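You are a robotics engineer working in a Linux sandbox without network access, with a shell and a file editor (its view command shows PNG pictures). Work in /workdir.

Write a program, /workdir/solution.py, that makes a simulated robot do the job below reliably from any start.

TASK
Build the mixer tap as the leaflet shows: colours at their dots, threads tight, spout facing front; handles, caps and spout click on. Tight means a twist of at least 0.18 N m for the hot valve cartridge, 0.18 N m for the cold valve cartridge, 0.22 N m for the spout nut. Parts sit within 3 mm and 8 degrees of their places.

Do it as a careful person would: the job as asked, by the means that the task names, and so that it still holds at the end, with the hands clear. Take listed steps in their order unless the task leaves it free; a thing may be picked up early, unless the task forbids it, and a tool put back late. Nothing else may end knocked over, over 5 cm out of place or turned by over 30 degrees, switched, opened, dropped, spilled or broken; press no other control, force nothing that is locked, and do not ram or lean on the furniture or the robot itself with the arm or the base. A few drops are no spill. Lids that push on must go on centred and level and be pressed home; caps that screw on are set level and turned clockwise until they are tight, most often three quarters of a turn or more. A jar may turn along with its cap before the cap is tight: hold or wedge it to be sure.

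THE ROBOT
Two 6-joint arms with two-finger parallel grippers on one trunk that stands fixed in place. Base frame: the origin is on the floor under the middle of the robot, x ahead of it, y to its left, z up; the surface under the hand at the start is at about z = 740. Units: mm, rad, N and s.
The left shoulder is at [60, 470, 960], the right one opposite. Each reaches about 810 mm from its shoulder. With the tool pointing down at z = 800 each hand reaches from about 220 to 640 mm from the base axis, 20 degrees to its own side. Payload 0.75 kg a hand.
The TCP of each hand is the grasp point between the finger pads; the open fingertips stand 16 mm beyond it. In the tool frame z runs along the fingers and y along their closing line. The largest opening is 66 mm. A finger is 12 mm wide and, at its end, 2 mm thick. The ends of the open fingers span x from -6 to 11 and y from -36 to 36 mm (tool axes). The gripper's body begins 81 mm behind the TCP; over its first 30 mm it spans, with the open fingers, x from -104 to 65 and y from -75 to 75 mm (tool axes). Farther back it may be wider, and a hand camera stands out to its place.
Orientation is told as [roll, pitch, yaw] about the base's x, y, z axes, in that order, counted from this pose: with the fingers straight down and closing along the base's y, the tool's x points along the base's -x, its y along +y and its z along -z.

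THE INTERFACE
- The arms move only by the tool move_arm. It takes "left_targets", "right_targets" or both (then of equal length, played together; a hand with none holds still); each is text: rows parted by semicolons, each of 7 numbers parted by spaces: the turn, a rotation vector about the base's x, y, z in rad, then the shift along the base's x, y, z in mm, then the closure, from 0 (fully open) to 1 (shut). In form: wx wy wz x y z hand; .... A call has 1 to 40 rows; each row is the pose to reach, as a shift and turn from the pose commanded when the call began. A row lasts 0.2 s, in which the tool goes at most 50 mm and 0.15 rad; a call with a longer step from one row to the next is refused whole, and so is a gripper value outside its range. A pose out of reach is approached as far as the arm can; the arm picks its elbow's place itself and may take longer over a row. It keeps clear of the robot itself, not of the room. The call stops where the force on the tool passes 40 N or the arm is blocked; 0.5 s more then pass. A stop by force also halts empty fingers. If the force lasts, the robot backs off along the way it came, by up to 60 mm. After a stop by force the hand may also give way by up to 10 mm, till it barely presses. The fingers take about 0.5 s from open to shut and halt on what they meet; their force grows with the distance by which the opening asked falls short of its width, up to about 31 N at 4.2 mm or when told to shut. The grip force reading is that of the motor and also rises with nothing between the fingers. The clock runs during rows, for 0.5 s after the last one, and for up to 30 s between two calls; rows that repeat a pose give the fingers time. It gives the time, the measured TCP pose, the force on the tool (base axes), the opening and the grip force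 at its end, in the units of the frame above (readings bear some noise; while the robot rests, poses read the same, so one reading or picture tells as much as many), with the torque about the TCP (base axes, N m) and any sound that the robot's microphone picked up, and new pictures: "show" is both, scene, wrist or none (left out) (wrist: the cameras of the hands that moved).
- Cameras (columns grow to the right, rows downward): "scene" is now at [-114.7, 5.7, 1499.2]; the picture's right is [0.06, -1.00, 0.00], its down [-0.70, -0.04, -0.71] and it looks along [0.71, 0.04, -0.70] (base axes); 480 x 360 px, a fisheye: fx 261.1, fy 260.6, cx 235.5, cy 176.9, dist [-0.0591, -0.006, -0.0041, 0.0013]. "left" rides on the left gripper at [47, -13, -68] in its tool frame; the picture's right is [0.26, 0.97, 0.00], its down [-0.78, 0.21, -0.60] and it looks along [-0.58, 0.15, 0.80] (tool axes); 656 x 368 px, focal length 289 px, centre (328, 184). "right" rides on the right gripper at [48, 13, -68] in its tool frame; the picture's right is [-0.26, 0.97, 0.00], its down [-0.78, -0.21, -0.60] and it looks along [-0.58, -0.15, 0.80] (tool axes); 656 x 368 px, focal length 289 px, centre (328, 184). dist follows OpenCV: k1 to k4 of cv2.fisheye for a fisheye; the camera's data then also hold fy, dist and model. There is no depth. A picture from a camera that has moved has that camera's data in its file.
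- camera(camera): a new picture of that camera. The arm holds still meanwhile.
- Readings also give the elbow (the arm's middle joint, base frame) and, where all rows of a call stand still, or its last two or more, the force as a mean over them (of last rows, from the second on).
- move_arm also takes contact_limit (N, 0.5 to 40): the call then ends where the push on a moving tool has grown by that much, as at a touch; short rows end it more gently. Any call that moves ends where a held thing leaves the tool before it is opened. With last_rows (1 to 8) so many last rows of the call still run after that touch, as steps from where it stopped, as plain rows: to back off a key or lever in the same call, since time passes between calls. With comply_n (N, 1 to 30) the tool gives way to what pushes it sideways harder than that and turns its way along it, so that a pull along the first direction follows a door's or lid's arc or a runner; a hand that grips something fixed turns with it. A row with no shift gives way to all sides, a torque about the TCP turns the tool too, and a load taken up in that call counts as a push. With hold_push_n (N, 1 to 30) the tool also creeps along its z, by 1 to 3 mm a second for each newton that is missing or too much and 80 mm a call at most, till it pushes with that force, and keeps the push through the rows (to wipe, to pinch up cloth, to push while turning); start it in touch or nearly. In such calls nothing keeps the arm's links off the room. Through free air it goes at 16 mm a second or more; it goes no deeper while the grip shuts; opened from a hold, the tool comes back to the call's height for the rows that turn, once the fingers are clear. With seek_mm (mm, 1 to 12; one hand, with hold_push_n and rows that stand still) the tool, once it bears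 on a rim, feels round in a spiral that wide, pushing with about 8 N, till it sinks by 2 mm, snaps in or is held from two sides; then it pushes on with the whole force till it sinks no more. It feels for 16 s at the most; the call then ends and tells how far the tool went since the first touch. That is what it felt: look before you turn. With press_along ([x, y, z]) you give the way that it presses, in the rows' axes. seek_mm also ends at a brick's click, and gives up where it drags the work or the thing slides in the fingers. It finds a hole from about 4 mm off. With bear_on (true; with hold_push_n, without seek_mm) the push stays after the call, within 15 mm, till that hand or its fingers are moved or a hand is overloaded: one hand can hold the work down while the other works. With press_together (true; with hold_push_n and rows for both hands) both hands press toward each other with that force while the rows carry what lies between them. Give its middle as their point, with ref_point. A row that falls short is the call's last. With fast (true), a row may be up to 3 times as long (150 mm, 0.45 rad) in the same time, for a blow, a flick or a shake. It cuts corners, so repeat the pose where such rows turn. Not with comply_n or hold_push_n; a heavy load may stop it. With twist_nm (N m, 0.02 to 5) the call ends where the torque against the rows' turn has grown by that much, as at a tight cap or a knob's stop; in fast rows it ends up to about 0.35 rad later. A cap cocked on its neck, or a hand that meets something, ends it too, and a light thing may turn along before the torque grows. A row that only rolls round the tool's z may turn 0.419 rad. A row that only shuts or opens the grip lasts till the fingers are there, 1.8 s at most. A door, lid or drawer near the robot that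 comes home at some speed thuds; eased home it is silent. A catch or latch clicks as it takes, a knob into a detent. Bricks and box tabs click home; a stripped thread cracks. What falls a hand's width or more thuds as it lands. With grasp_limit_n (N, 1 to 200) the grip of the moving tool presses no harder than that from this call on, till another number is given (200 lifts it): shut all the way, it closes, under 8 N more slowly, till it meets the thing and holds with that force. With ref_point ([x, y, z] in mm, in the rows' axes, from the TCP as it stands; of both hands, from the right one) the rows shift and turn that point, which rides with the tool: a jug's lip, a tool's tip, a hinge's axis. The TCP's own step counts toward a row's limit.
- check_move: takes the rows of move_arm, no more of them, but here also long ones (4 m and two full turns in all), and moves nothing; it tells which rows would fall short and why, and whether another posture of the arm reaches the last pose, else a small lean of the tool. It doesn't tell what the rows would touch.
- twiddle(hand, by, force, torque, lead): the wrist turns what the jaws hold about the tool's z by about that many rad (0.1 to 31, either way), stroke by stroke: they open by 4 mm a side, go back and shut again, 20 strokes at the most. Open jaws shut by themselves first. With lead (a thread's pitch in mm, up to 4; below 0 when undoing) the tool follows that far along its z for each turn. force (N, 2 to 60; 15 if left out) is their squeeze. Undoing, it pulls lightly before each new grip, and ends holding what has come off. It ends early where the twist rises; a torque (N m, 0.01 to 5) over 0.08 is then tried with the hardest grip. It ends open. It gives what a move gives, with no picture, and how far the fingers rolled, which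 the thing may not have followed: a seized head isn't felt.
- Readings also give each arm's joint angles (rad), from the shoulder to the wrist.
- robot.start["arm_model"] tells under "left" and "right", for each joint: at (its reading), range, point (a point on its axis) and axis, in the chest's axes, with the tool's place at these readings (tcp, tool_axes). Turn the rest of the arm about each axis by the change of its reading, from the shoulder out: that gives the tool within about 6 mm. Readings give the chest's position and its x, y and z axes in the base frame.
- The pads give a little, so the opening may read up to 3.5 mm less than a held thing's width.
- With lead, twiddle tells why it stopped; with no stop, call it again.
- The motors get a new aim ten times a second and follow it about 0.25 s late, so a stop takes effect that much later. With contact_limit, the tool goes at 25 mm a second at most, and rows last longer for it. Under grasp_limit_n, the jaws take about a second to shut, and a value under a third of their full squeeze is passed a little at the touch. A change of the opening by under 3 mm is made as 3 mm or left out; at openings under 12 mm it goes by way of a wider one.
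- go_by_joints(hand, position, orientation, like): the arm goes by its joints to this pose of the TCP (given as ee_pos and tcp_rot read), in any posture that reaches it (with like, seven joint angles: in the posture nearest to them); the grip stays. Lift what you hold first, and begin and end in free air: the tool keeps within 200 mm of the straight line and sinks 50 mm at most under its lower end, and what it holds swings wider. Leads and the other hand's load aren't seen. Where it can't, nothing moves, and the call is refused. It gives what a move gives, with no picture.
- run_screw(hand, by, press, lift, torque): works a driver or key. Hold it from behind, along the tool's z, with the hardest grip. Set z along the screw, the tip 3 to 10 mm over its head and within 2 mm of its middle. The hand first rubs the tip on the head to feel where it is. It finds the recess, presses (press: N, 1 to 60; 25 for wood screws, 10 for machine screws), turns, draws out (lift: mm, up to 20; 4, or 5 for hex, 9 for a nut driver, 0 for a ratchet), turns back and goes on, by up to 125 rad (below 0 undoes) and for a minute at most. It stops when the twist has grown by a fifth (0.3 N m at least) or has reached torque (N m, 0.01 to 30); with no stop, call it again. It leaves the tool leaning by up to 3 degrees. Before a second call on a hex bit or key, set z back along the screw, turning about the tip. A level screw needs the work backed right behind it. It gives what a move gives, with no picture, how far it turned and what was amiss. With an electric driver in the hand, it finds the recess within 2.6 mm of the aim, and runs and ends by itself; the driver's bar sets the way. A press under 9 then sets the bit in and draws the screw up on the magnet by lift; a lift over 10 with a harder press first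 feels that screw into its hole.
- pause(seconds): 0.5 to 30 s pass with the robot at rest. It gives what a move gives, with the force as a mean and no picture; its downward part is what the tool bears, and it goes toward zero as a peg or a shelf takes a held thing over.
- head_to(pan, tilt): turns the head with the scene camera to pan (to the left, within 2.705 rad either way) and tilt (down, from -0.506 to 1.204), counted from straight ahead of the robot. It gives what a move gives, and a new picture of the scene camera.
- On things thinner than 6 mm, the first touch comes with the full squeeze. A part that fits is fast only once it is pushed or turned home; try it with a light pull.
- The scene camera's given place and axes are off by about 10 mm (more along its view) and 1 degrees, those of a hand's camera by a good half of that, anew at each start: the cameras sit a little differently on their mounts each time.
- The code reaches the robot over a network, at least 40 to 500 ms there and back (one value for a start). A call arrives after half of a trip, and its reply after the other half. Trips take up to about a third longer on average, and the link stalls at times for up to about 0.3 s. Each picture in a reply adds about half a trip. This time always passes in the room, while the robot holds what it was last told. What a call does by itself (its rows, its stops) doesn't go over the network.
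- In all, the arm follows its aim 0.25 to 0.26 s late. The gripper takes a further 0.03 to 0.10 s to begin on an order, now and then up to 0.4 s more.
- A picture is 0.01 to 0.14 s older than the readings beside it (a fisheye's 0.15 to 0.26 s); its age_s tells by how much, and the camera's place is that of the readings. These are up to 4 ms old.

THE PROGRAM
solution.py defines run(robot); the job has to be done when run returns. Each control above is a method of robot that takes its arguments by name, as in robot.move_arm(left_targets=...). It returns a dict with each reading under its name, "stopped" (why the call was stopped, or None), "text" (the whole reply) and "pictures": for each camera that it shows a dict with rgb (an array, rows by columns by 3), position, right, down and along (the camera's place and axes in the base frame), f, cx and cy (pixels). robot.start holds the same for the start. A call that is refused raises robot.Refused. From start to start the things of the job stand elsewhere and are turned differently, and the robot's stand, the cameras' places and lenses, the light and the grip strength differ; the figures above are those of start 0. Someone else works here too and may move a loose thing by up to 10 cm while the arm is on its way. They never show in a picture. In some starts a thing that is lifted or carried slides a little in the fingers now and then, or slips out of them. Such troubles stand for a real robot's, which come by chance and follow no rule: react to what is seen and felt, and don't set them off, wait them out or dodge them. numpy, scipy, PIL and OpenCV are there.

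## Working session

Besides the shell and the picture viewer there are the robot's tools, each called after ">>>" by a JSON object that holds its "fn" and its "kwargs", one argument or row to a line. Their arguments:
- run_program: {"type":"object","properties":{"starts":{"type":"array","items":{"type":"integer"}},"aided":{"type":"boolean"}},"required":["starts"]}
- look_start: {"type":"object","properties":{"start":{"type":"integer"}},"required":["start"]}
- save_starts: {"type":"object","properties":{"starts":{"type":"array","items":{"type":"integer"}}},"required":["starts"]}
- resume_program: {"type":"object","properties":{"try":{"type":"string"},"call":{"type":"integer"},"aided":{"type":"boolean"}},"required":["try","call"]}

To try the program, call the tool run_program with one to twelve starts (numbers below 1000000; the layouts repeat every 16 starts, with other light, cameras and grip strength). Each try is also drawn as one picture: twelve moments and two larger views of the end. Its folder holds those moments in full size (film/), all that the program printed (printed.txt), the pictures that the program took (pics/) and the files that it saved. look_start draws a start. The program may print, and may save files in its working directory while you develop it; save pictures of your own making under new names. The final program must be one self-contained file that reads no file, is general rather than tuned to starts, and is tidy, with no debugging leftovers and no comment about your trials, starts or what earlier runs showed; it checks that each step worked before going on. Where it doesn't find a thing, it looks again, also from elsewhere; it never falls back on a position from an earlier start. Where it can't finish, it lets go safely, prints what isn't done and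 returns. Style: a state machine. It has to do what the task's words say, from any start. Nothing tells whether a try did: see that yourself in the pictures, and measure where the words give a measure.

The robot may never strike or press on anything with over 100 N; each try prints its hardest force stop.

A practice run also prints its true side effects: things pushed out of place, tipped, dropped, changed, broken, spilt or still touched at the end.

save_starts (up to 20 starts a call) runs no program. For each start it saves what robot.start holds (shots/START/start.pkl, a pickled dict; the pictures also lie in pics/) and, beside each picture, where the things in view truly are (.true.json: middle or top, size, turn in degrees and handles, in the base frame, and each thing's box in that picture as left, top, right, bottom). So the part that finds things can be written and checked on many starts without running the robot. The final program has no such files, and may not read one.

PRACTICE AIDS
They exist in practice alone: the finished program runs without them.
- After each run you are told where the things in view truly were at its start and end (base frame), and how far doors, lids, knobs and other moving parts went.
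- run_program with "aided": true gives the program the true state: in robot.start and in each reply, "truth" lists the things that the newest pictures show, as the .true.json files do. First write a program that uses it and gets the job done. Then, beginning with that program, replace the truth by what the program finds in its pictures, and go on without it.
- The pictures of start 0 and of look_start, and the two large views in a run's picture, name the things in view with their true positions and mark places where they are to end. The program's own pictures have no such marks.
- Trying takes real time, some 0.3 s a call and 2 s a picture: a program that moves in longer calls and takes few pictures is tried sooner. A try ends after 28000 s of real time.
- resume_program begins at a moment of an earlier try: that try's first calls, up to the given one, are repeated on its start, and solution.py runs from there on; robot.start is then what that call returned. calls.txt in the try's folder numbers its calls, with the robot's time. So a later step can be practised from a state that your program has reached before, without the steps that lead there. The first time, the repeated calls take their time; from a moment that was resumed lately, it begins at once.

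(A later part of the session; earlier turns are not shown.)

View /workdir/pics/m.png

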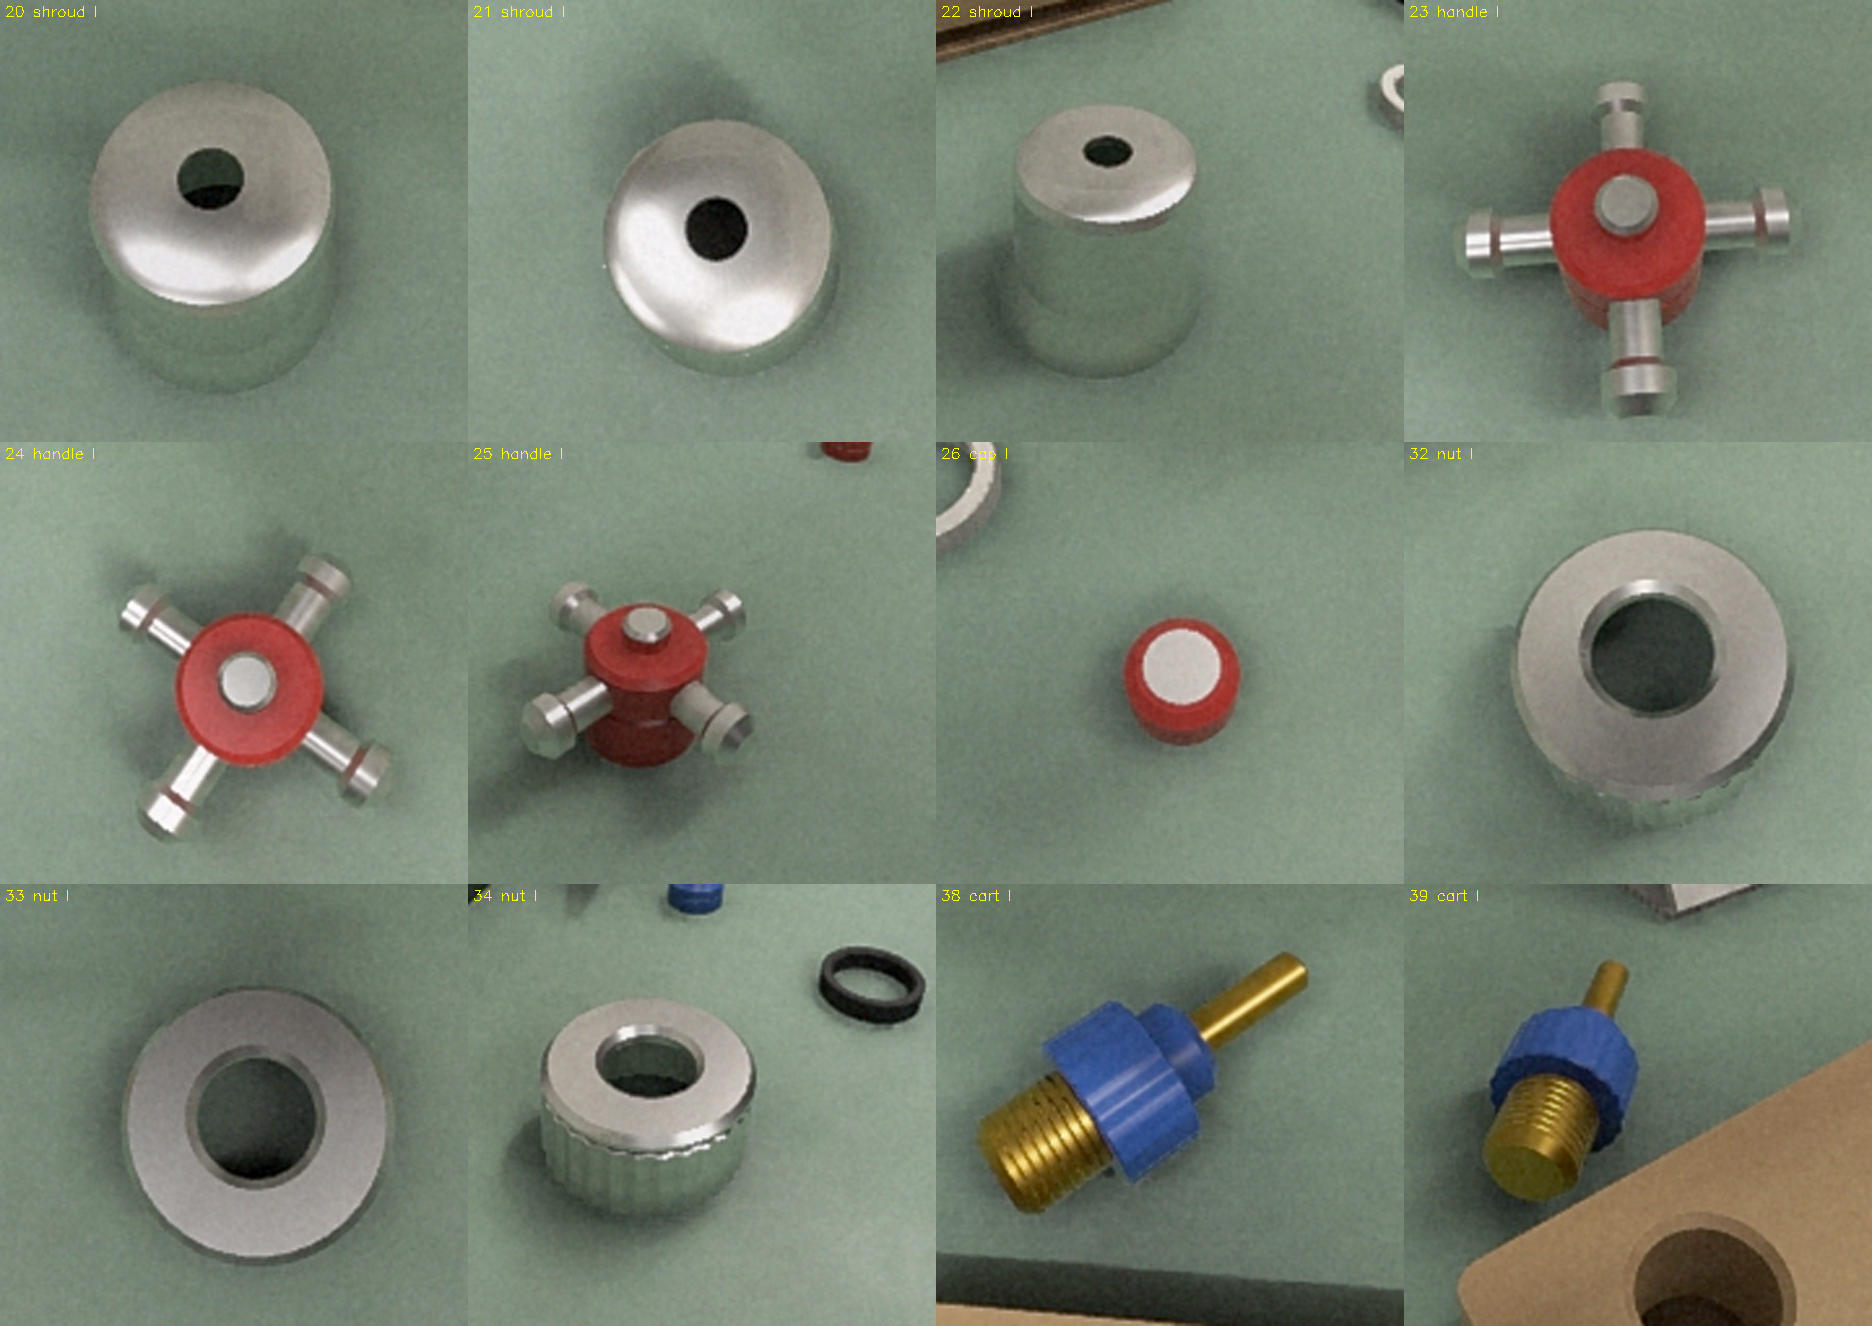

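```bash
cd /workdir; ls; ls src dev runs; cat src/10_geometry.py; cat src/20_vision.py
```

```text
__pycache__
dev
list_truth.py
pics
runs
shots
solution.py
src
start0
dev:
ba1.pkl
ba2.pkl
base0.py
base1.py
build.sh
debug.py
dv.py
e1.py
e2.py
e3.py
init4.pkl
kin.py
lg.py
mod0.py
mont.py
sh.py
t1.py
t10.py
t11.py
t12.py
t13.py
t14.py
t2.py
t3.py
t4.py
t5.py
t6.py
t7.py
t8.py
t9.py
vis.py
xlib.py

runs:
002_start1
003_start0
004_start4
005_start4
006_start4
007_start4
008_start4
009_start4
010_start4
010_start7
011_start4

src:
10_geometry.py
20_vision.py
30_models.py
40_arm.py
"""Builds the mixer tap with two arms, guided by the hand cameras.

Lengths are in mm, angles in rad, and poses are 4 x 4 matrices in the base frame.
"""
from collections import namedtuple

import cv2
import numpy as np
from scipy.spatial.transform import Rotation

# ---------------------------------------------------------------- geometry

DEG = np.pi / 180
TABLE = 740.0
UP = np.array([0.0, 0.0, 1.0])
FINGERS_DOWN = np.diag([-1.0, 1.0, -1.0])
inv = np.linalg.inv
norm = np.linalg.norm


def rx(a):
    c, s = np.cos(a), np.sin(a)
    return np.array([[1, 0, 0], [0, c, -s], [0, s, c]])


def ry(a):
    c, s = np.cos(a), np.sin(a)
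    return np.array([[c, 0, s], [0, 1, 0], [-s, 0, c]])


def rz(a):
    c, s = np.cos(a), np.sin(a)
    return np.array([[c, -s, 0], [s, c, 0], [0, 0, 1]])


def turn_of(rotation):
    return Rotation.from_matrix(rotation[:3, :3]).as_rotvec()


def turn_by(vector):
    return cv2.Rodrigues(np.array(vector, float))[0]


def wrap(angle, period=2 * np.pi):
    return (angle + period / 2) % period - period / 2


def bearing(vector):
    return np.arctan2(vector[1], vector[0])


def pose(position=(0, 0, 0), rotation=np.eye(3)):
    result = np.eye(4)
    result[:3, :3], result[:3, 3] = rotation, position
    return result


def apply(frame, points):
    return np.asarray(points) @ frame[:3, :3].T + frame[:3, 3]


def raised(frame, height):
    return pose(UP * height) @ frame


def displacement(twist, pivot):
    """The motion that turns by twist[:3] about the pivot and shifts it by twist[3:]."""
    rotation = turn_by(twist[:3])
    return pose(pivot + twist[3:] - rotation @ pivot, rotation)


def twist_of(motion, pivot):
    return np.r_[turn_of(motion), apply(motion, pivot) - pivot]


def spread(degrees, millimetres):
    """The covariance of a twist with these standard deviations."""
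    return np.diag(np.r_[np.ones(3) * degrees * DEG, np.ones(3) * millimetres] ** 2)


def attitude(heading, lean):
    """The tool's axes when the camera faces the heading and the fingers lean that way."""
    return rz(heading) @ ry(-lean) @ FINGERS_DOWN


# ---------------------------------------------------------------- kinematics

UPPER_ARM, FOREARM, HAND, ELBOW_OFFSET = 305.84, 300.04, 199.73, 0.19597
JOINT_LOW = np.array([-2.9, -1.7, 0.1, -2.9, 0.2, -3.0])
JOINT_HIGH = np.array([2.9, 1.19, 3.0, 2.9, 2.15, 3.0])


def shoulder(sign):
    return np.array([60.0, 470.0 * sign, 960.0])


def forward(q, sign):
    waist, upper, fore = rz(-sign * q[0]), q[1] + ELBOW_OFFSET, q[1] + q[2]
    wrist = waist @ [UPPER_ARM * np.sin(upper) + FOREARM * np.sin(fore), 0,
                     UPPER_ARM * np.cos(upper) + FOREARM * np.cos(fore)]
    axes = waist @ ry(fore) @ rz(-sign * q[3]) @ ry(q[4]) @ rz(-sign * q[5])
    return pose(shoulder(sign) + wrist + HAND * axes[:, 2], axes)


def inverse(tool, sign):
    """The joint angles for a tool pose; beyond its reach the arm is stretched towards it."""
    wrist = tool[:3, 3] - HAND * tool[:3, 2] - shoulder(sign)
    length = np.clip(norm(wrist), 50, UPPER_ARM + FOREARM - 1e-6)
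    azimuth, slope = bearing(wrist), np.arctan2(norm(wrist[:2]), wrist[2])
    upper = slope - np.arccos((UPPER_ARM ** 2 + length ** 2 - FOREARM ** 2) / (2 * UPPER_ARM * length))
    fore = slope + np.arccos((FOREARM ** 2 + length ** 2 - UPPER_ARM ** 2) / (2 * FOREARM * length))
    rest = (rz(azimuth) @ ry(fore)).T @ tool[:3, :3]
    return np.array([-sign * azimuth, upper - ELBOW_OFFSET, fore - upper + ELBOW_OFFSET,
                     -sign * bearing(rest[:, 2]), np.arccos(np.clip(rest[2, 2], -1, 1)),
                     -sign * np.arctan2(rest[2, 1], -rest[2, 0])])


def slopes(function, at, pivot, step=1e-4):
    """The twist about the pivot that each argument of a pose-valued function gives."""
    back = inv(function(at))
    return np.array([twist_of(function(at + d) @ back, pivot) for d in step * np.eye(len(at))]).T / step


# ---------------------------------------------------------------- fitting outlines to pictures

TABLE_RGB = np.array([110.0, 128.0, 105.0])

# For each kind of surface, a mix of red, green and blue in which it outshines its surroundings.
LOOKS = {
    'dark': (-.33, -.34, -.33), 'light': (.4, 0, .4), 'white': (.1, .3, .4), 'grey': (-.1, -.3, -.4),
    'steel': (1.1, -1.4, .9), 'deck': (1.0, -1.1, .8), 'brass': (.6, .1, -.75), 'wood': (1.0, -.6, -.4),
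    'red': (.8, -.6, -.1), 'blue': (-.5, -.3, .9), 'not red': (-.8, .6, .1), 'not blue': (.5, .3, -.9),
    'hole': (-.5, 0, -.5),
}

# A convex piece of a model. Later pieces hide earlier ones, and one of no weight only hides.
Shape = namedtuple('Shape', 'points look weight', defaults=(1.0,))
Outline = namedtuple('Outline', 'points pixels normals looks weights')
Match = namedtuple('Match', 'twist information share count')


class View:
    """A hand camera's picture, with its colours balanced."""

    def __init__(self, picture, gain):
        self.rgb = picture['rgb'].astype(np.float32) * np.float32(gain)
        self.focal = picture['f']
        self.centre = np.array([picture['cx'], picture['cy']]) - .5
        self.height, self.width = self.rgb.shape[:2]
        self.hidden = np.zeros((self.height, self.width), bool)
        self.channels = {}

    def project(self, points):
        return points[..., :2] / np.maximum(points[..., 2:], 1.0) * self.focal + self.centre

    def ray(self, pixel):
        direction = np.r_[(pixel - self.centre) / self.focal, 1.0]
        return direction / norm(direction)

    def channel(self, look, blur):
        if (look, blur) not in self.channels:
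            self.channels[look, blur] = cv2.GaussianBlur(self.rgb @ np.float32(LOOKS[look]), (0, 0), blur)
        return self.channels[look, blur]

    def hull(self, points):
        """The indices and pixels of the corners of a convex piece's silhouette."""
        ahead = np.flatnonzero(points[:, 2] > 8)
        if len(ahead) < 3:
            return [], []
        pixels = self.project(points[ahead])
        corners = cv2.convexHull(pixels.astype(np.float32), returnPoints=False).ravel()
        return ahead[corners], pixels[corners]

    def cover(self, shapes, frame, margin=0):
        mask = np.zeros((self.height, self.width), np.uint8)
        for shape in shapes:
            corners, pixels = self.hull(apply(frame, shape.points))
            if len(corners) > 2:
                paint(mask, pixels, 1)
        return cv2.dilate(mask, cv2.getStructuringElement(cv2.MORPH_ELLIPSE, (2 * margin + 1,) * 2)) > 0


def paint(image, pixels, value):
    cv2.fillConvexPoly(image, np.round(pixels * 8).astype(np.int32), value, cv2.LINE_8, 3)


def sample(image, pixels):
    rows = pixels.reshape(len(pixels), -1, 2).astype(np.float32)
    values = cv2.remap(image, rows, None, cv2.INTER_LINEAR, borderMode=cv2.BORDER_REPLICATE)
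    return values.reshape(pixels.shape[:-1] + image.shape[2:])


def table_gain(rgb):
    """The gains that give the green table its usual colour."""
    colours = cv2.blur(rgb, (5, 5)).reshape(-1, 3).astype(float)
    red, green, blue = colours.T
    table = (green > 1.05 * red) & (green > 1.08 * blue) & (green > 60)
    return TABLE_RGB / np.median(colours[table], 0) if table.sum() > 500 else np.ones(3)


def outline(view, shapes, frame, hidden):
    """Points along the visible edges of the shapes; frame takes them to the camera's axes."""
    labels = np.full((view.height, view.width), 255, np.uint8)
    found = []
    for label, shape in enumerate(shapes):
        seen = apply(frame, shape.points)
        corners, pixels = view.hull(seen)
        if len(corners) < 3:
            continue
        paint(labels, pixels, label)
        if not shape.weight:
            continue
        sides = np.roll(pixels, -1, 0) - pixels
        lengths = norm(sides, axis=1) + 1e-9
        ends = np.r_[0, np.cumsum(lengths)]
        gap = min(4.0, ends[-1] / 12)
        stations = np.arange(gap / 2, ends[-1], gap)
        side = np.searchsorted(ends, stations, 'right') - 1
        part = (stations - ends[side]) / lengths[side]
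        spots = pixels[side] + sides[side] * part[:, None]
        inside = ((spots > 4) & (spots < [view.width - 5, view.height - 5])).all(1)
        side, part = side[inside], part[inside, None]
        first, second = corners[side], np.roll(corners, -1)[side]
        part = part * seen[first, 2:] / (part * seen[first, 2:] + (1 - part) * seen[second, 2:])
        found.append((np.full(len(side), label), shape.points[first] * (1 - part) + shape.points[second] * part,
                      spots[inside], sides[side, ::-1] * [1, -1] / lengths[side, None]))
    if not found:
        return None
    label, points, pixels, normals = (np.concatenate(column) for column in zip(*found))

    def beside(image, distance):
        column, row = np.round(pixels + distance * normals).astype(int).T
        return image[row, column]

    looks = np.array([shape.look for shape in shapes] + [''] * (256 - len(shapes)))
    inner, outer = beside(labels, -1.5), beside(labels, 2)
    keep = (inner <= label) | (inner == 255) | (looks[inner] == looks[label])
    keep &= ((outer < label) | (outer == 255)) & (looks[outer] != looks[label]) & ~beside(hidden, 0)
    if not keep.any():
        return None
    weights = np.array([shape.weight for shape in shapes])[label[keep]]
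    return Outline(points[keep], pixels[keep], normals[keep], looks[label[keep]], weights)


def find_edges(view, edge, reach):
    """How far along its normal each outline point finds an edge, and how sharp that is."""
    offsets = np.arange(-reach - 1.5, reach + 1.6, .5)
    across = np.array([-1.0, 0, 1])[:, None] * (edge.normals[:, ::-1] * [-1, 1])[:, None, None]
    pixels = edge.pixels[:, None, None] + offsets[:, None, None] * edge.normals[:, None, None] + across
    profiles = np.zeros(pixels.shape[:2])
    for look in set(edge.looks):
        chosen = edge.looks == look
        profiles[chosen] = sample(view.channel(look, .7), pixels[chosen]).mean(2)
    fall, offsets = (profiles[:, :-4] - profiles[:, 4:]) / 2, offsets[2:-2]
    peaks = np.zeros_like(fall)
    peaks[:, 1:-1] = fall[:, 1:-1] * ((fall[:, 1:-1] >= fall[:, :-2]) & (fall[:, 1:-1] > fall[:, 2:]))
    appeal = np.minimum(peaks, 12 + peaks / 4) * np.exp(-.5 * (offsets / (reach + .5)) ** 2)
    rows, best = np.arange(len(fall)), appeal.argmax(1).clip(1, len(offsets) - 2)
    before, top, after = fall[rows, best - 1], fall[rows, best], fall[rows, best + 1]
    fine = ((before - after) / np.minimum(before - 2 * top + after, -1e-6)).clip(-2, 2)
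    return offsets[best] + fine / 4, peaks[rows, best]


def fit(view, shapes, frame, pivot, covariance, reaches=(6, 4, 3, 2, 2), twist=np.zeros(6)):
    """The twist about the pivot that lays the shapes' edges on those in the picture."""
    prior = inv(covariance)
    for reach in reaches:
        edge = outline(view, shapes, frame @ displacement(twist, pivot), view.hidden)
        if edge is None:
            return Match(twist, prior, 0.0, 0)
        offsets, sharpness = find_edges(view, edge, reach)
        targets = edge.pixels + offsets[:, None] * edge.normals
        trust = edge.weights * np.clip((sharpness - 2) / 5, 0, 1)
        for slack in .4, .32, .25:
            points = apply(displacement(twist, pivot), edge.points)
            seen = apply(frame, points)
            misses = ((targets - view.project(seen)) * edge.normals).sum(1)
            outward = -(edge.normals * seen[:, :2]).sum(1) / seen[:, 2]
            pull = (np.c_[edge.normals, outward] * view.focal / seen[:, 2:]) @ frame[:3, :3]
            jacobian = np.c_[np.cross(points - pivot - twist[3:], pull), pull]
            weighted = jacobian.T * trust / (1 + (misses / (slack * reach)) ** 2) ** 2 / .8 ** 2
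            information = weighted @ jacobian + prior
            step = np.linalg.solve(information, weighted @ misses - prior @ twist)
            twist = np.r_[turn_of(turn_by(step[:3]) @ turn_by(twist[:3])), twist[3:] + step[3:]]
    good = (np.abs(misses) < 1.2) & (sharpness > 3)
    return Match(twist, information, np.average(good, weights=edge.weights), edge.weights[good].sum())


def guesses(view, shapes, frame, pivot, reach, turns):
    """Twists that slide, turn and scale the outline onto the picture's edges, the best first."""
    edge = outline(view, shapes, frame, np.zeros_like(view.hidden))
    if edge is None:
        return []
    edge = Outline(*(column[::1 + len(column) // 220] for column in edge))
    middle = apply(frame, pivot)
    steps = np.arange(-(reach // 2) * 2, reach + 1, 2)
    fields = {}
    for look in set(edge.looks):
        channel = view.channel(look, 1.6)
        field = np.dstack([cv2.Sobel(channel, -1, 1, 0), cv2.Sobel(channel, -1, 0, 1)]) / -8
        field[view.hidden] = field[[0, -1]] = field[:, [0, -1]] = 0
        fields[look] = field / (norm(field, axis=2, keepdims=True) + 3)
    trials = []
    for turn in turns:
        spin = rz(turn)[:2, :2]
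        normals = edge.normals @ spin.T
        for scale in .95, 1.0, 1.05:
            pixels = view.project(middle) + scale * (edge.pixels - view.project(middle)) @ spin.T
            columns = (np.round(pixels[:, :1]).astype(int) + steps).clip(0, view.width - 1)
            rows = (np.round(pixels[:, 1:]).astype(int) + steps).clip(0, view.height - 1)
            score = 0
            for look, field in fields.items():
                chosen = edge.looks == look
                near = field[rows[chosen, :, None], columns[chosen, None, :]]
                agreement = np.maximum(np.einsum('nrck,nk->nrc', near, normals[chosen]), 0)
                score = score + np.tensordot(edge.weights[chosen], agreement ** 3, 1)
            row, column = np.unravel_index(score.argmax(), score.shape)
            trials.append((score.max(), turn, scale, steps[column], steps[row]))
    twists, taken = [], []
    for _, turn, scale, *slide in sorted(trials, reverse=True):
        if all(norm(np.subtract(slide, other)) > 5 for other in taken):
            taken.append(slide)
            shift = view.ray(view.project(middle) + slide) * norm(middle) / scale - middle
            twists.append(np.r_[middle / norm(middle) * turn @ frame[:3, :3], shift @ frame[:3, :3]])
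    return twists


def locate(view, shapes, frame, pivot, covariance, reach=0, turns=(0,)):
    """Like fit, but first searches that many pixels around the expected place."""
    starts = [np.zeros(6)] + (guesses(view, shapes, frame, pivot, reach, turns)[:2] if reach else [])
    matches = [fit(view, shapes, frame, pivot, covariance, twist=start) for start in starts]
    return max(matches, key=lambda match: match.count * match.share)
```

```bash
cd /workdir; cat src/30_models.py; cat src/40_arm.py
```

```text
# ---------------------------------------------------------------- what things look like


def circle(radius, z, x=0.0, y=0.0, count=40):
    angles = np.arange(count) * 2 * np.pi / count
    return np.c_[x + radius * np.cos(angles), y + radius * np.sin(angles), np.full(count, z)]


def lathe(look, *profile, x=0.0, y=0.0, weight=1.0):
    return Shape(np.vstack([circle(radius, z, x, y) for radius, z in profile]), look, weight)


def prism(look, corners, *heights, weight=1.0):
    corners = np.array(corners, float)
    parts = np.arange(10)[:, None, None] / 10
    rim = (corners * (1 - parts) + np.roll(corners, -1, 0) * parts).reshape(-1, 2)
    return Shape(np.vstack([np.c_[rim, np.full(len(rim), z)] for z in heights]), look, weight)


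def rectangle(x0, x1, y0, y1):
    return [(x0, y0), (x1, y0), (x1, y1), (x0, y1)]


def moved(shapes, frame, weight=1.0):
    return [Shape(apply(frame, shape.points), shape.look, shape.weight * weight) for shape in shapes]


def finger_shapes(width, length=40):
    """The tapering fingers in the tool's frame, from their tips to that far back."""
    tip = np.array([[-1.5, 0, 16], [8.4, 0, 16], [-1.5, 1.6, 16], [8.4, 1.6, 16]])
    taper = np.array([[-.349, .0925, -1], [.2025, .0925, -1], [.2025, .435, -1]])
    points = np.vstack([tip, tip[[0, 1, 3]] + length * taper]) + [0, width / 2, 0]
    return [Shape(points * [1, side, 1], 'dark') for side in (1, -1)]


def finger_roots(width):
    return [prism('dark', rectangle(-18, 22, side * (width / 2 - 1), side * (width / 2 + 25)), -24, -20)
            for side in (1, -1)]


PORT, PLATE_TOP, DECK_TOP, FLANGE_TOP, BOSS_TOP = 76.0, 18.4, 41.2, 46.7, 57.5
PLATE = rectangle(-54.5, 49.2, -134.2, 134.2)


def base_shapes():
    angles = np.arange(-4, 5) * np.pi / 8
    end = np.c_[28.16 * np.sin(angles), 76.36 + 28.16 * np.cos(angles)]
    deck = np.vstack([end, -end])
    screws = [lathe('light', (4.4, 20.7), x=x, y=y) for x in (-41.9, 37.0) for y in (-121.8, 121.8)]
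    dots = [lathe(colour, (8.2, 19.4), x=-41.9, y=y) for colour, y in (('red', PORT), ('blue', -PORT))]
    return [prism('dark', PLATE, 0, PLATE_TOP), *screws, *dots,
            prism('dark', deck, PLATE_TOP, DECK_TOP, weight=0), prism('deck', deck, DECK_TOP)]


def socket_shapes(y, radius, top, collar):
    return [lathe('brass', (radius, DECK_TOP), (radius, top - .7), (radius - .7, top), y=y),
            lathe('brass', (collar, top), (collar, top + 2.1), (collar - .6, top + 2.7), y=y)]


def handle_shapes(colour):
    def rod(radius, start, end):
        return np.vstack([circle(radius, start, count=16), circle(radius, end, count=16)])[:, [2, 0, 1]] + 18 * UP

    spokes = [Shape(piece @ rz(k * np.pi / 2).T, 'steel', .3)
              for k in range(4) for piece in (rod(3.3, 11, 21), rod(4.3, 21, 27))]
    return [lathe(colour, (10, 0), (10, 12)), lathe(colour, (11, 13), (11, 23), (10, 24.5)), *spokes,
            lathe('not ' + colour, (4, 24.5), (4, 29))]


def cartridge_shapes(colour):
    return [lathe('brass', (7.7, 0), (8.5, .8), (8.5, 16)), lathe(colour, (13.3, 16), (13.3, 32)),
            lathe(colour, (8.5, 32), (8.5, 38), (7.5, 39)), lathe('brass', (3.5, 39), (3.5, 61.4), (2.9, 62))]


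def cap_shapes(colour):
    return [lathe(colour, (9.38, 0), (9.38, 8.4), (8.04, 10.5)), lathe('white', (6.29, 10.8))]


BASE = base_shapes()
SOCKETS = {'hot': socket_shapes(PORT, 14.45, FLANGE_TOP, 11.0), 'cold': socket_shapes(-PORT, 14.45, FLANGE_TOP, 11.0),
           'middle': socket_shapes(0, 16.76, BOSS_TOP, 11.7)}
MODELS = {
    'seal': [lathe('dark', (14.3, 0), (14.8, .5), (14.8, 5.96), (14.3, 6.46))],
    'ring': [lathe('white', (16.75, 5.75)), lathe('grey', (12.44, 5.75))],
    'nut': [lathe('steel', (20.55, 20.44)), lathe('hole', (9.6, 18.9))],
    'shroud': [lathe('steel', (17.5, 38)), lathe('hole', (4.7, 39))],
    'red cartridge': cartridge_shapes('red'), 'blue cartridge': cartridge_shapes('blue'),
    'red handle': handle_shapes('red'), 'blue handle': handle_shapes('blue'),
    'red cap': cap_shapes('red'), 'blue cap': cap_shapes('blue'),
}


# ---------------------------------------------------------------- one arm

OPENING = 66.0
STIFFNESS = np.array([45.0, 265.0, 227.0, 10.0, 37.0, 10.0]) * 1000

# The arm's errors: joint zeros, the shoulder's place, the tool's mount, and a rest that depends on the posture.
ERROR_SPREAD = np.r_[np.array([1.5, .7, .7, 3, 3, 4]) * DEG, 10, 10, 3,
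                     [.3 * DEG] * 3, [.5] * 3, [.15 * DEG] * 3, [.5] * 3]
POSTURAL = slice(15, 21)


class Setback(Exception):
    """A step did not go as planned."""


class Arm:
    """An arm that learns its own errors from what its camera sees and steers round its friction."""

    def __init__(self, robot, side):
        self.robot, self.side, self.sign = robot, side, 1 if side == 'left' else -1
        self.errors, self.doubt = np.zeros(len(ERROR_SPREAD)), np.diag(ERROR_SPREAD ** 2)
        self.opening = OPENING
        self.read(robot.start)
        self.command = self.last_sighting = self.q
        picture = robot.start['pictures'][side]
        axes = Rotation.from_matrix(np.c_[picture['right'], picture['down'], picture['along']]).as_matrix()
        self.eye = inv(pose(picture['position'], axes)) @ forward(self.q, self.sign)
        self.gain = table_gain(picture['rgb'])

    def read(self, reply):
        """Takes in a reply. The joint readings are coarse, so the tool's position refines them."""
        q, position = np.delete(reply[self.side + '_joint angles'], 2), np.array(reply[self.side + '_ee_pos'])
        lever = slopes(lambda angles: forward(angles, self.sign), q, position)[3:]
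        miss = position - forward(q, self.sign)[:3, 3]
        self.q = q + lever.T @ np.linalg.solve(lever @ lever.T + 200 ** 2 * np.eye(3), miss)
        self.width = reply[self.side + '_width']
        self.force = np.array(reply[self.side + '_wrist_force'])
        self.torque = np.array(reply[self.side + '_torque'])
        self.reply = reply

    def tool_at(self, q, errors=None):
        errors = self.errors if errors is None else errors
        tool = forward(q + errors[:6], self.sign) @ pose(errors[12:15], turn_by(errors[9:12]))
        return pose(tool[:3, 3] + errors[6:9] + errors[18:21], turn_by(errors[15:18]) @ tool[:3, :3])

    def joints_for(self, tool):
        errors = self.errors
        tool = pose(tool[:3, 3] - errors[6:9] - errors[18:21], turn_by(-errors[15:18]) @ tool[:3, :3])
        q = inverse(tool @ inv(pose(errors[12:15], turn_by(errors[9:12]))), self.sign) - errors[:6]
        return wrap(q)

    @property
    def tool(self):
        return self.tool_at(self.q)

    @property
    def camera(self):
        """Takes the base frame to the camera's axes."""
        return self.eye @ inv(self.tool)

    @property
    def play(self):
        """How far a joint's command runs ahead before friction lets the joint follow."""
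        stretch = UPPER_ARM * np.sin(self.q[1] + ELBOW_OFFSET) + FOREARM * np.sin(self.q[1] + self.q[2])
        return np.array([2.0, 6 + .027 * stretch, 6, 1.5, 2.5, 0]) / 1000

    def radial(self, point):
        return bearing(point[:2] - shoulder(self.sign)[:2])

    # ------------------------------------------------------------ moving

    def send(self, commands, pace=1.0, rest=1, **options):
        """Commands the joints through these angles, in rows as long as the pace allows."""
        path = [self.command]
        for target in commands:
            start, count = path[-1], 1
            while True:
                steps = list(np.linspace(start, target, count + 1))
                tools = [forward(q, self.sign) for q in steps]
                stride = max(max(norm(a[:3, 3] - b[:3, 3]) / 48, norm(turn_of(a @ inv(b))) / .145)
                             for a, b in zip(tools, tools[1:])) / pace
                if stride <= 1:
                    break
                count = max(count + 1, int(count * stride))
            path += steps[1:]
        path = path[1:] + path[-1:] * rest
        for first in range(0, len(path), 40):
            piece, origin = path[first:first + 40], forward(self.command, self.sign)
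            rows = [np.r_[twist_of(forward(q, self.sign) @ inv(origin), origin[:3, 3]), 1 - self.opening / OPENING]
                    for q in piece]
            text = ';'.join(' '.join(f'{value:.5f}' for value in row) for row in rows)
            self.read(self.robot.move_arm(**{self.side + '_targets': text}, **options))
            self.command = piece[-1]
            if self.reply['stopped']:
                self.command = self.q
                return False
        return True

    def lead(self, path):
        """The commands that draw the joints along a path, each ahead of its joint by the friction's play."""
        commands, command, q = [], self.command, self.q
        for target in path:
            moving = np.abs(target - q) > .0008
            command = np.where(moving, target + self.play * np.sign(target - q), command)
            q = np.where(moving, target, q)
            commands.append(command)
        return commands

    def follow(self, path, **options):
        """Goes along a path of joint angles through free air."""
        if not self.send(self.lead(path), **options):
            raise Setback(f"the {self.side} arm was stopped: {self.reply['stopped']}")
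        self.command = self.q + (self.command - self.q).clip(-self.play, self.play)

    def line(self, tool, start=None):
        """Joint angles along the straight way to a pose."""
        start = self.tool if start is None else start
        twist = twist_of(tool @ inv(start), start[:3, 3])
        count = int(max(norm(twist[:3]) / .1, norm(twist[3:]) / 15)) + 1
        return [self.joints_for(displacement(twist * k / count, start[:3, 3]) @ start) for k in range(1, count + 1)]

    def glide(self, tool, **options):
        self.follow(self.line(tool), **options)

    def settle(self, tool, point=np.zeros(3), across=.5, height=1.5):
        """Brings a point of the tool exactly to where it is in that pose, at the last by the wrist alone."""
        goal = apply(tool, point)
        for _ in range(5):
            miss = goal - apply(self.tool, point)
            change = self.joints_for(tool) - self.q
            if norm(miss[:2]) < across and abs(miss[2]) < height and np.abs(change).max() < .02:
                break
            lever = slopes(self.tool_at, self.q, goal)[3:]
            change[:3] *= np.abs(change[:3]) > [.003, height / 500, .005]
            change[3:] *= np.abs(change[3:]) > .012
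            change[3:5] += np.linalg.solve(lever[:2, 3:5], (miss - lever @ change)[:2])
            self.follow([self.q + change])

    def grip(self, opening, force=None):
        self.opening = opening
        self.send([self.command], **({'grasp_limit_n': force} if force else {}))

    # ------------------------------------------------------------ seeing

    def look(self):
        reply = self.robot.camera(camera=self.side)
        view = View(reply['pictures'][self.side], self.gain)
        view.hidden = view.cover(finger_shapes(self.width, 60), self.eye, 4)
        return view

    def find_own_fingers(self):
        """Learns how the camera sits from where it sees the fingers."""
        view, twist = self.look(), np.zeros(6)
        view = View({'rgb': view.rgb, 'f': view.focal, 'cx': view.centre[0] + .5, 'cy': view.centre[1] + .5},
                    table_gain(view.rgb))
        for reaches in (40, 30, 25, 20, 15, 10), (6, 4, 3, 2, 2):
            view.hidden = view.cover(finger_roots(self.width), self.eye @ displacement(twist, np.zeros(3)), 2)
            match = fit(view, finger_shapes(self.width), self.eye, np.zeros(3), spread(.4, 6), reaches, twist)
            twist = match.twist
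        if match.share > .8:
            self.eye = self.eye @ displacement(twist, np.zeros(3))
        return match.share > .8

    def sight(self, view, shapes, pivot, looseness=np.zeros((6, 6)), reach=12, turns=(0,), least=.5):
        """Finds shapes near their expected place and learns from it. Gives their own displacement, or None."""
        kept = np.exp(-norm(self.q - self.last_sighting) ** 2 / .5)
        fading = np.ones(len(self.errors))
        fading[POSTURAL] = kept
        self.errors, self.last_sighting = self.errors * fading, self.q
        self.doubt = self.doubt * np.outer(fading, fading) + np.diag(ERROR_SPREAD ** 2 * (1.02 - fading ** 2) * (fading < 1))
        lever = -slopes(lambda errors: self.tool_at(self.q, errors), self.errors, pivot)
        expected = lever @ self.doubt @ lever.T + looseness + spread(.03, .05)
        match = locate(view, shapes, self.camera, pivot, expected, reach, turns)
        if match.share < least or match.count < 15:
            return None
        gain = self.doubt @ lever.T @ inv(expected)
        seen = self.camera @ displacement(match.twist, pivot)
        self.errors = self.errors + gain @ match.twist
        self.doubt = self.doubt - gain @ (expected - inv(match.information)) @ gain.T
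        return inv(self.camera) @ seen

    def viewpoint(self, target, heading, lean, distance, row=100):
        """The tool pose from which the camera has the target in that row of its picture."""
        axes, ray = attitude(heading, lean), np.array([0, (row - 184) / 289, 1])
        return pose(target - axes @ apply(inv(self.eye), ray / norm(ray) * distance), axes)
```

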